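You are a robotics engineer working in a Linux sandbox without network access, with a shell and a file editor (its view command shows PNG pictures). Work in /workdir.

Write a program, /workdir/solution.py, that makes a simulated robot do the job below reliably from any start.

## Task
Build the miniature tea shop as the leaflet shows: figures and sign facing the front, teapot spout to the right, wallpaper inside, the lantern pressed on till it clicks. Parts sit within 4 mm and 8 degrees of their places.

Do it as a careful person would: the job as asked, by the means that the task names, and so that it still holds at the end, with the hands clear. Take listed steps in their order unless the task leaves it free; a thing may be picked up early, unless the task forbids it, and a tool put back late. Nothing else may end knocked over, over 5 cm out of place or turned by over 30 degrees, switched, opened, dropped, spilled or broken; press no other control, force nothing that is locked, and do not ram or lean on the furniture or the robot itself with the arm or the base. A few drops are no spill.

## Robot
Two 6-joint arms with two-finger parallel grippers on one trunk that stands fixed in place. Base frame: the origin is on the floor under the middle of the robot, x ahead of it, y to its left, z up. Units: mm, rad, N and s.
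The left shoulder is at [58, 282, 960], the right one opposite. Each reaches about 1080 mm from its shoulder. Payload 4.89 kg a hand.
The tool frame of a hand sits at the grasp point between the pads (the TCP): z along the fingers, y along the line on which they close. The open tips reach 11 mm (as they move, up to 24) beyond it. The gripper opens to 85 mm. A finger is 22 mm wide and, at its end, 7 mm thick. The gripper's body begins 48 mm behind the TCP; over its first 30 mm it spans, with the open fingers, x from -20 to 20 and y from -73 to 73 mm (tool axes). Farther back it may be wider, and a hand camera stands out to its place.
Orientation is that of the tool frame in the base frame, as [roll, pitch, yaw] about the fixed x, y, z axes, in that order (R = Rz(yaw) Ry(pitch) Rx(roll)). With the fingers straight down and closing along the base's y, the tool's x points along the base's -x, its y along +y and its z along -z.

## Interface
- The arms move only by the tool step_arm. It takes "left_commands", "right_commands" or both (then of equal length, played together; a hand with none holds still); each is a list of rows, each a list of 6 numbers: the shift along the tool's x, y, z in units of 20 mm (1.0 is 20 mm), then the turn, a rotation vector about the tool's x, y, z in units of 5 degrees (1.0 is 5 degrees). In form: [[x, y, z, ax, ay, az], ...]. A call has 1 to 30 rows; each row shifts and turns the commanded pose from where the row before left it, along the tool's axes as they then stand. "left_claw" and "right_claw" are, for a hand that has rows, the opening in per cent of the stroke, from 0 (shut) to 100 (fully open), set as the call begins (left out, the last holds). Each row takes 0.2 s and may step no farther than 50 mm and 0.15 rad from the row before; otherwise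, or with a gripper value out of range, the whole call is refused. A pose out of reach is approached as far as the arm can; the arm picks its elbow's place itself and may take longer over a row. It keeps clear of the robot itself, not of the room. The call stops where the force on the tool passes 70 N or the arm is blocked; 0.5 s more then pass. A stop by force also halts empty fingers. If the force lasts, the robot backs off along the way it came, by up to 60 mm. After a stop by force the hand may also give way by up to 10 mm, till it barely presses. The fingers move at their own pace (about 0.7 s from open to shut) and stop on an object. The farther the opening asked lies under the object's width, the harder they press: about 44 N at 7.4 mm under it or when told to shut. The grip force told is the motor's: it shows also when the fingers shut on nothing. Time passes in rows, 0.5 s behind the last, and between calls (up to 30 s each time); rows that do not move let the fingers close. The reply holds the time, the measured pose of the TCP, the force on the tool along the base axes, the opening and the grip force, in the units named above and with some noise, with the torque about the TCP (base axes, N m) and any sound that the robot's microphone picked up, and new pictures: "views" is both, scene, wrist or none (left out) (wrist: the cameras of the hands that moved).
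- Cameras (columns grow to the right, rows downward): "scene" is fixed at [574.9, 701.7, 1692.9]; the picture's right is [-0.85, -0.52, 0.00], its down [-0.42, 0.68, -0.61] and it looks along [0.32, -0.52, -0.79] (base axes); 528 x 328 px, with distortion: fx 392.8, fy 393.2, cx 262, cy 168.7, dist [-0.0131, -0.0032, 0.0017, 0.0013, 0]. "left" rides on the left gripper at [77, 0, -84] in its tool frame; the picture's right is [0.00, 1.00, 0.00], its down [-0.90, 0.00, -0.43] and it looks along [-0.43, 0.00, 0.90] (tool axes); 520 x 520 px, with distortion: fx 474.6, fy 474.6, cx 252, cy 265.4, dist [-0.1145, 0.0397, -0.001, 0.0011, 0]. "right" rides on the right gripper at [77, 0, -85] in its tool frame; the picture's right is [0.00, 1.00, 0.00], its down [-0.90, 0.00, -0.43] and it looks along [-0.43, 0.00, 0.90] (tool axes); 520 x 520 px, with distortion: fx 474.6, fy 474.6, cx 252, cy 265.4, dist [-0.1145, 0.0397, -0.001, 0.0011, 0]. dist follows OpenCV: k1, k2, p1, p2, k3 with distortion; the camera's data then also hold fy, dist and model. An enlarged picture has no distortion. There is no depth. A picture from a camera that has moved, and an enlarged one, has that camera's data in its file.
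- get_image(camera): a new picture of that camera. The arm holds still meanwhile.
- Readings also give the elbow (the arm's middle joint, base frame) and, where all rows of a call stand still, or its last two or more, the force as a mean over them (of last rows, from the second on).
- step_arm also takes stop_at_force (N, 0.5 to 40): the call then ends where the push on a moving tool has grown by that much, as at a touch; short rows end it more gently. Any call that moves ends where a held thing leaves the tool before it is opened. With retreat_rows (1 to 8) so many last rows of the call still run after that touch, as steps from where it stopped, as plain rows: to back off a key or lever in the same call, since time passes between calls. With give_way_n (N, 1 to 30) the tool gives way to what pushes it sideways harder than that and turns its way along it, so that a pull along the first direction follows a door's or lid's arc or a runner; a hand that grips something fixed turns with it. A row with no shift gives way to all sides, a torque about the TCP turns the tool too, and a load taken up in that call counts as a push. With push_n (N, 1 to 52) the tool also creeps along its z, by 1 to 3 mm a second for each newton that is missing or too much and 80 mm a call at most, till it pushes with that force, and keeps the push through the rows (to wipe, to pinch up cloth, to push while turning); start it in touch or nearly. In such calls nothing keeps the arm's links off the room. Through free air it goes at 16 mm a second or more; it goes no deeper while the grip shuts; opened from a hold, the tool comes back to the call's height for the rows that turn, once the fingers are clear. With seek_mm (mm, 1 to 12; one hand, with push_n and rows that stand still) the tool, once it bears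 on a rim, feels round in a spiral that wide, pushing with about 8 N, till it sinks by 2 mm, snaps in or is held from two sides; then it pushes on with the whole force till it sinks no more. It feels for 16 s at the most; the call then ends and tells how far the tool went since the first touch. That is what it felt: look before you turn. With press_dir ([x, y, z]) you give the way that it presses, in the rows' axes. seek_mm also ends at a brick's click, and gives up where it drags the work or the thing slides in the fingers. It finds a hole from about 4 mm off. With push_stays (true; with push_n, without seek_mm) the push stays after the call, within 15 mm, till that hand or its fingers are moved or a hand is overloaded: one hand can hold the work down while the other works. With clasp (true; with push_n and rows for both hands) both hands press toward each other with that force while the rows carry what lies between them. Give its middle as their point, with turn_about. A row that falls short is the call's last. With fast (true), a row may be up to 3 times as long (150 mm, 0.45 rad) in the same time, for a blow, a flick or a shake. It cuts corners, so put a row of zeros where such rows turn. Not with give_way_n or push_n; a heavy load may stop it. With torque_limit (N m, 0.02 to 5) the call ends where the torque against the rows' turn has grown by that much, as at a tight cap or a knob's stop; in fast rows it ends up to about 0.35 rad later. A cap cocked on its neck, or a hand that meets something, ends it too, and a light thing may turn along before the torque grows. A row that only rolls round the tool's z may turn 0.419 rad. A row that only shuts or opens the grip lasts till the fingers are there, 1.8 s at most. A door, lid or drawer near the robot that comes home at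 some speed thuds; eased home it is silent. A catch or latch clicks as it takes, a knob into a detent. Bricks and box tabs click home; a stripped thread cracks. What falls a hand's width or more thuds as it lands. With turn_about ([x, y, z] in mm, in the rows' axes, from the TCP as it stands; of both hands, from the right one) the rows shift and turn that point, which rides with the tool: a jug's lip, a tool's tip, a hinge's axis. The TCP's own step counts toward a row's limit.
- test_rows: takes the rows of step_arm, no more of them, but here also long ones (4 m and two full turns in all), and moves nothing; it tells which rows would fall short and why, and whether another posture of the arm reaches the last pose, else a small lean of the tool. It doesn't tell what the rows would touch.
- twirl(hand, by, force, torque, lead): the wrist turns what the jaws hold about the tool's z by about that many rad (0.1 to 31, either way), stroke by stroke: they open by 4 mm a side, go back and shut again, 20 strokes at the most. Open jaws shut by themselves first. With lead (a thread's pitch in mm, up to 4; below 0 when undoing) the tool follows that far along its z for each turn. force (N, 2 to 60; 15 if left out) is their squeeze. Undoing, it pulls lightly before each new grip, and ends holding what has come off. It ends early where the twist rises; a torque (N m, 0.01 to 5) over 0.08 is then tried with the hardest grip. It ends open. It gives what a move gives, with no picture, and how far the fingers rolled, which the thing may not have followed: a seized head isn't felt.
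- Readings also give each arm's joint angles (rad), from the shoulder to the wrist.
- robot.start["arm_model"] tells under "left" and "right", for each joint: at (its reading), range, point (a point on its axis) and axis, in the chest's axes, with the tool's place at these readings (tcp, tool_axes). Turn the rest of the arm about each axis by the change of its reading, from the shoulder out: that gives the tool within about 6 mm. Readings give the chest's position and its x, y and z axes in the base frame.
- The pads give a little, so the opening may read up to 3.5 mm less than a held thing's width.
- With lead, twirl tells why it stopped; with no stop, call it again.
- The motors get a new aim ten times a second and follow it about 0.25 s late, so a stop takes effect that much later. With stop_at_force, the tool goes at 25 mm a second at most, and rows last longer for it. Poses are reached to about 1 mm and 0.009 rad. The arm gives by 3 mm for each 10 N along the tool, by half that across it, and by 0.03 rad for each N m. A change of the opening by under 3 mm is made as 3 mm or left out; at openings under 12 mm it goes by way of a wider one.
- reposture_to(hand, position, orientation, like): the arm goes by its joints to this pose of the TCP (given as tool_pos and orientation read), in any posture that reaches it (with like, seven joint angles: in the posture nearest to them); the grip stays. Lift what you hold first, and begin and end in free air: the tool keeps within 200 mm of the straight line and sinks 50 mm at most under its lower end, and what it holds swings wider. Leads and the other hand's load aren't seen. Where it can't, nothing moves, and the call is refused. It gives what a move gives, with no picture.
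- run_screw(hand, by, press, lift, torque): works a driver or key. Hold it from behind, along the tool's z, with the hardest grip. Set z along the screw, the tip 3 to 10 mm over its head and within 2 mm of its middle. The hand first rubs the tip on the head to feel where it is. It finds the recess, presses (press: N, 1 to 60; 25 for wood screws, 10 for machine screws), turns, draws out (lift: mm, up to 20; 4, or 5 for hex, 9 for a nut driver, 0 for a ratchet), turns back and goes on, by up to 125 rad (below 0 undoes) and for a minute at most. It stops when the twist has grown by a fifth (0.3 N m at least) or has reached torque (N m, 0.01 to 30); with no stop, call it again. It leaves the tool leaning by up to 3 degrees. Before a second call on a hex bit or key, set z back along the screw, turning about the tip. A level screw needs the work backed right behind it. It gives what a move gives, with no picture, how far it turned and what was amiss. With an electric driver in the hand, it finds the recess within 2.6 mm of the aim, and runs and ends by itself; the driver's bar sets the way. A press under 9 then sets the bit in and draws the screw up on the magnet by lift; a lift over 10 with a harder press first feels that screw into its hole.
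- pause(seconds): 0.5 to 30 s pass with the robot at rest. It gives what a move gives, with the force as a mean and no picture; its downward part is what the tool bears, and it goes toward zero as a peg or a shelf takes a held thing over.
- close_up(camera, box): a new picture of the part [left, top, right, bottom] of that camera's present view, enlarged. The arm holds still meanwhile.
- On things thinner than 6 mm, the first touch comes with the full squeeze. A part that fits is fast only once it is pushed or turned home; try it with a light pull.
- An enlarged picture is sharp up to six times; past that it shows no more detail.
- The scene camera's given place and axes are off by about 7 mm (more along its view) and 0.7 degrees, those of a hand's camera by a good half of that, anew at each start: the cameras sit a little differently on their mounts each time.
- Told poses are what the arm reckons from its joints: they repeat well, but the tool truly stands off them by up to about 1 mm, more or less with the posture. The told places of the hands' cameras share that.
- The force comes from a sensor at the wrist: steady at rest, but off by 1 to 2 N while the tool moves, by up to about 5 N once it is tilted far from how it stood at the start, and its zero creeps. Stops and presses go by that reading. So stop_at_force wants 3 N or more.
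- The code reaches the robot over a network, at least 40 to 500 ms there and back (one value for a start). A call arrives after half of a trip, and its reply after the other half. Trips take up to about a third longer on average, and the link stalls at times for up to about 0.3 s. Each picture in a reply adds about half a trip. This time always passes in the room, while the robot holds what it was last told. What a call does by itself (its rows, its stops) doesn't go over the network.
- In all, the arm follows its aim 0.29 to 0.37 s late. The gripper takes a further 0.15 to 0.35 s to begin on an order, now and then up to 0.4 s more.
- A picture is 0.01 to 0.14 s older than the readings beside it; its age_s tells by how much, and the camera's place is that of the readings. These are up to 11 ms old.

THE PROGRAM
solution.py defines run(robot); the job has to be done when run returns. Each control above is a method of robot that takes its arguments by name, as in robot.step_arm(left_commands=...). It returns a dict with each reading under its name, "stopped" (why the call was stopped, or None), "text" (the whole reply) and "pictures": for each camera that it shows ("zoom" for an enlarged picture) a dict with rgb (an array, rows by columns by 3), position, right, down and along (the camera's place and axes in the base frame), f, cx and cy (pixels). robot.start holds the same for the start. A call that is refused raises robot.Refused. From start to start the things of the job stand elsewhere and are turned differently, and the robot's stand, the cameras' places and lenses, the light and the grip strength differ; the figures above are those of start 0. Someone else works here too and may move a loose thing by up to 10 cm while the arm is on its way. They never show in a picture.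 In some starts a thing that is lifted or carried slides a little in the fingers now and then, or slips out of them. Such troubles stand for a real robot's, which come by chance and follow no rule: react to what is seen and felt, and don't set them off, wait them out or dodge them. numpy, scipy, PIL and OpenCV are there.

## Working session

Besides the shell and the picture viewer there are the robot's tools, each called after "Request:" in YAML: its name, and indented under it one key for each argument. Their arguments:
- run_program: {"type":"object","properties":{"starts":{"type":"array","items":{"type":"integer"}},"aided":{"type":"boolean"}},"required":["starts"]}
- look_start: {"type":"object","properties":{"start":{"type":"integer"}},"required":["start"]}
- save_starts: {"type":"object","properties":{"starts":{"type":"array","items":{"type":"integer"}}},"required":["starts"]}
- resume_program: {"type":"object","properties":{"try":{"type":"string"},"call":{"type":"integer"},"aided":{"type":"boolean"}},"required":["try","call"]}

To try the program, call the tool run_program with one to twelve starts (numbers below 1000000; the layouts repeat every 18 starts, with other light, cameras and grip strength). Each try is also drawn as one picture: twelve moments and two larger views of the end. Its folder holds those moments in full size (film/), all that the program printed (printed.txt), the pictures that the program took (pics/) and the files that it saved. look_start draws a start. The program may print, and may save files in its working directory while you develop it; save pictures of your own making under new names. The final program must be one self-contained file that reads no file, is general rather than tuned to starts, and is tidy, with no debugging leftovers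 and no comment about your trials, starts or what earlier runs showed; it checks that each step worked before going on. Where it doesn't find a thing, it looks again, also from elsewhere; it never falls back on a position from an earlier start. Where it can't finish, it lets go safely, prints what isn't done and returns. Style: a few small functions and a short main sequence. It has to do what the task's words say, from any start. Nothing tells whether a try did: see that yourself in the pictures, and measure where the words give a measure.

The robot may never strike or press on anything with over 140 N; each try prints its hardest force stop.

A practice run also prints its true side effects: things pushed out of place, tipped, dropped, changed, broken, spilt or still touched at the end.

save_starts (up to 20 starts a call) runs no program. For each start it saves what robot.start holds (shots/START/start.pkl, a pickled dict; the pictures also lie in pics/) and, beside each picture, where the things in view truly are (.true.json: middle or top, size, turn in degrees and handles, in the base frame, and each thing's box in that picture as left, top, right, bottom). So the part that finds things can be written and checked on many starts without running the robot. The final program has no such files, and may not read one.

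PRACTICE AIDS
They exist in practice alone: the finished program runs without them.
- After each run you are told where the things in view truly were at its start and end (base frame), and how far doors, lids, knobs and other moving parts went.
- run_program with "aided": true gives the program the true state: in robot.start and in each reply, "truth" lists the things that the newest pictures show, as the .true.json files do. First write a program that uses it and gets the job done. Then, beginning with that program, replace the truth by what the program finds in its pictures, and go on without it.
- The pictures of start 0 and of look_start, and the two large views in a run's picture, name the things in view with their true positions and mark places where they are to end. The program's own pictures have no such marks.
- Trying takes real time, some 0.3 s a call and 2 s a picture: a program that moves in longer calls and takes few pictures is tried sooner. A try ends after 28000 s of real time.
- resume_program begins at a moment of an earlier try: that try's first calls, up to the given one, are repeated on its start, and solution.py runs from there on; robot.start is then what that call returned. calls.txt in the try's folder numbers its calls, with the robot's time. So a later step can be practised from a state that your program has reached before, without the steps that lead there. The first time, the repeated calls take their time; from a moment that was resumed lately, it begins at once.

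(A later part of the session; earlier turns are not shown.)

View /workdir/tmp/b.png

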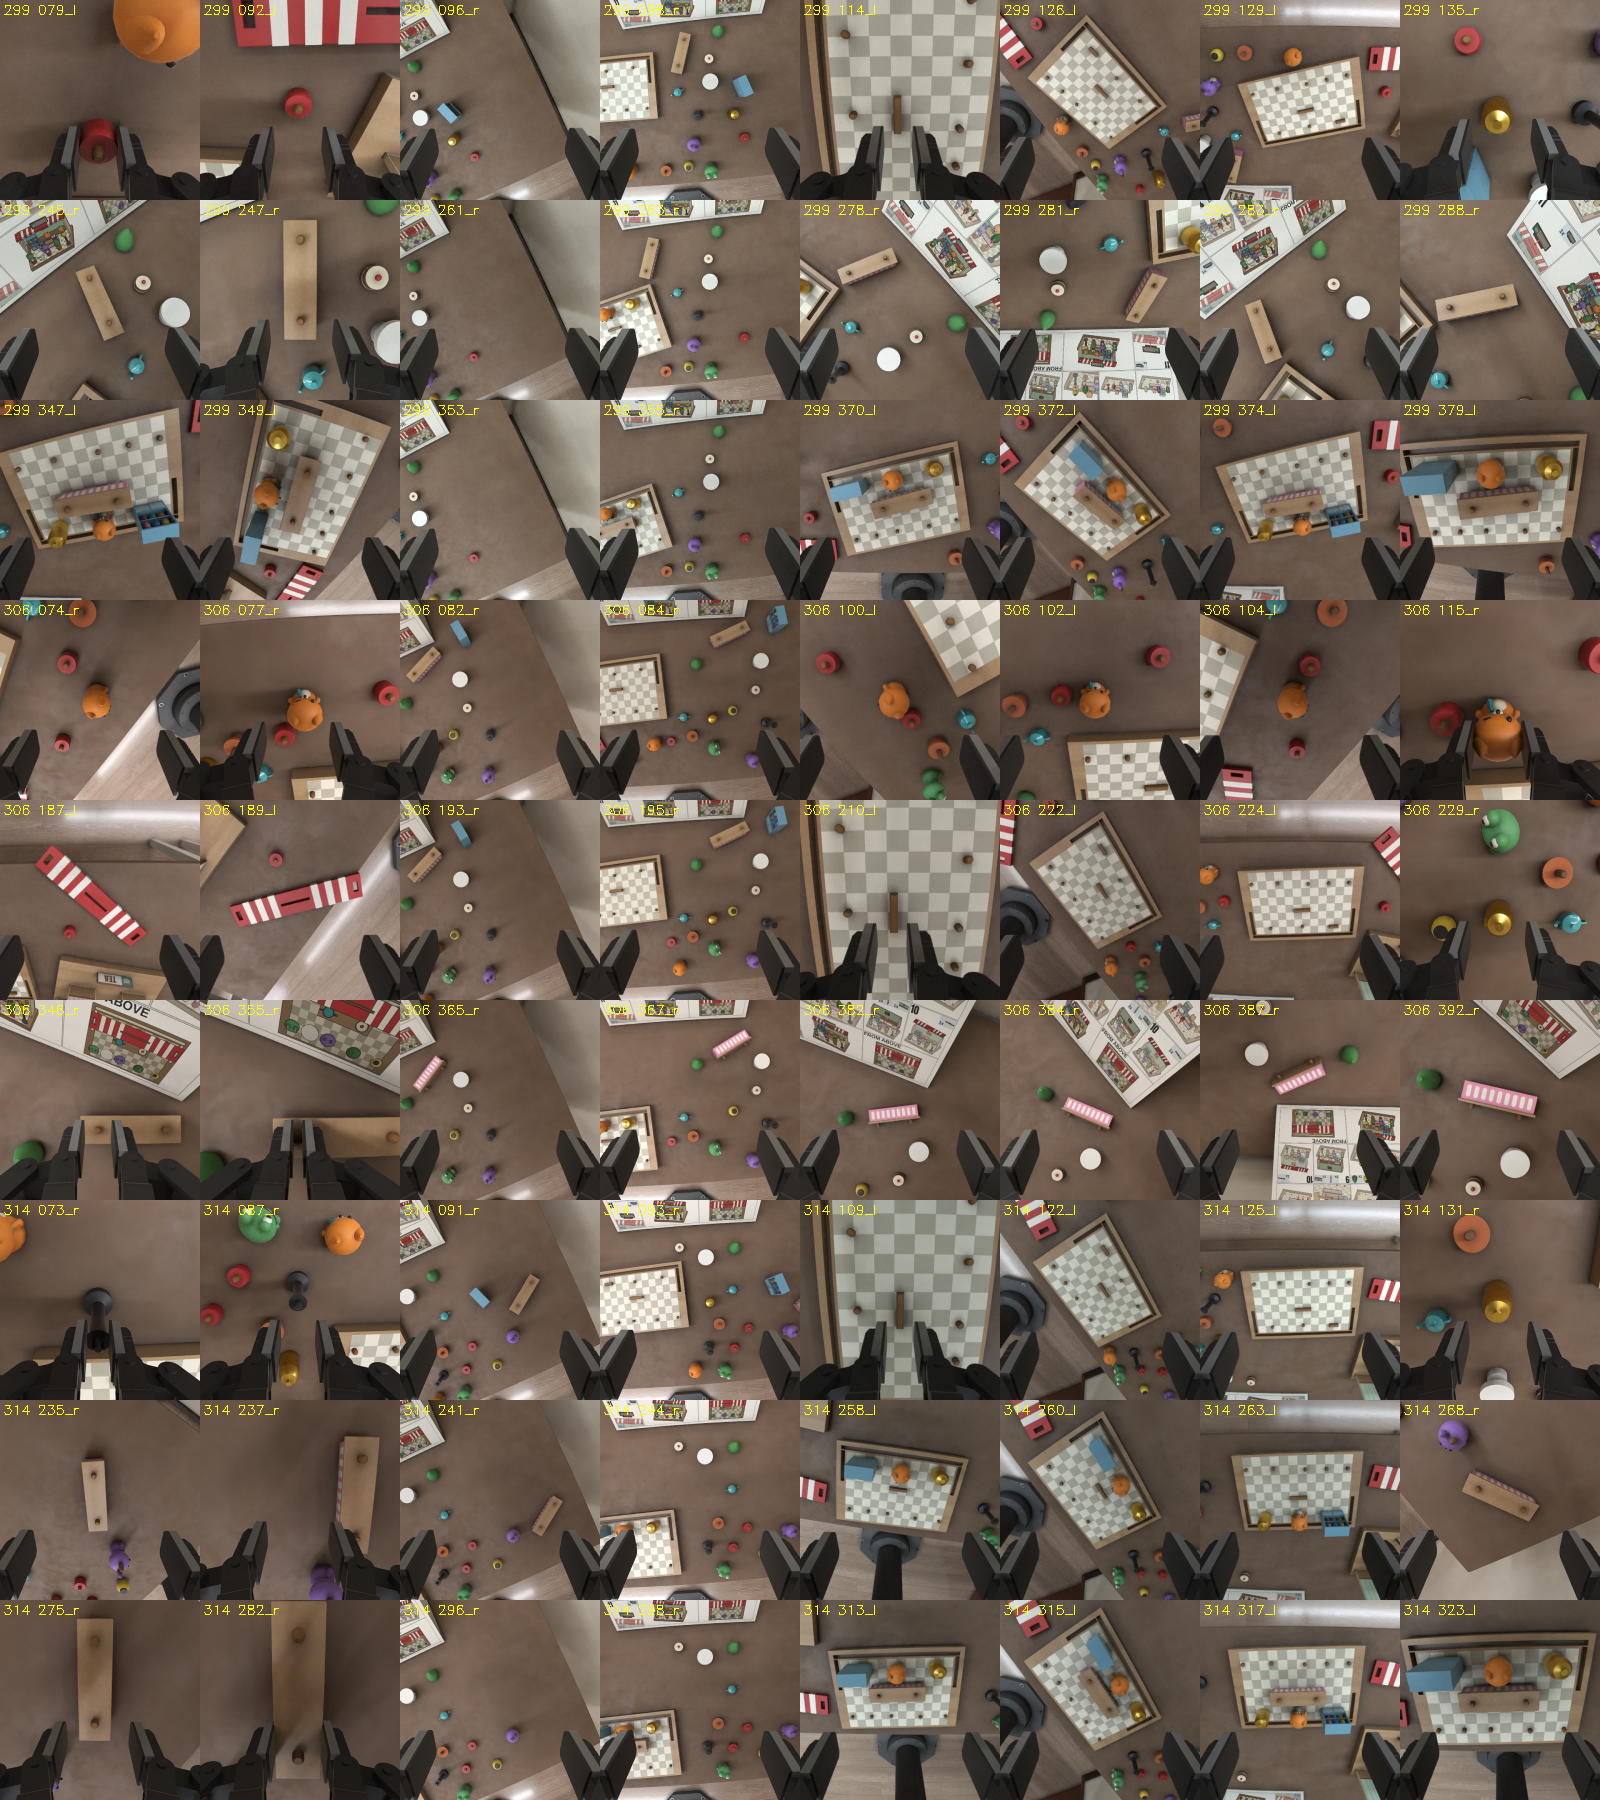

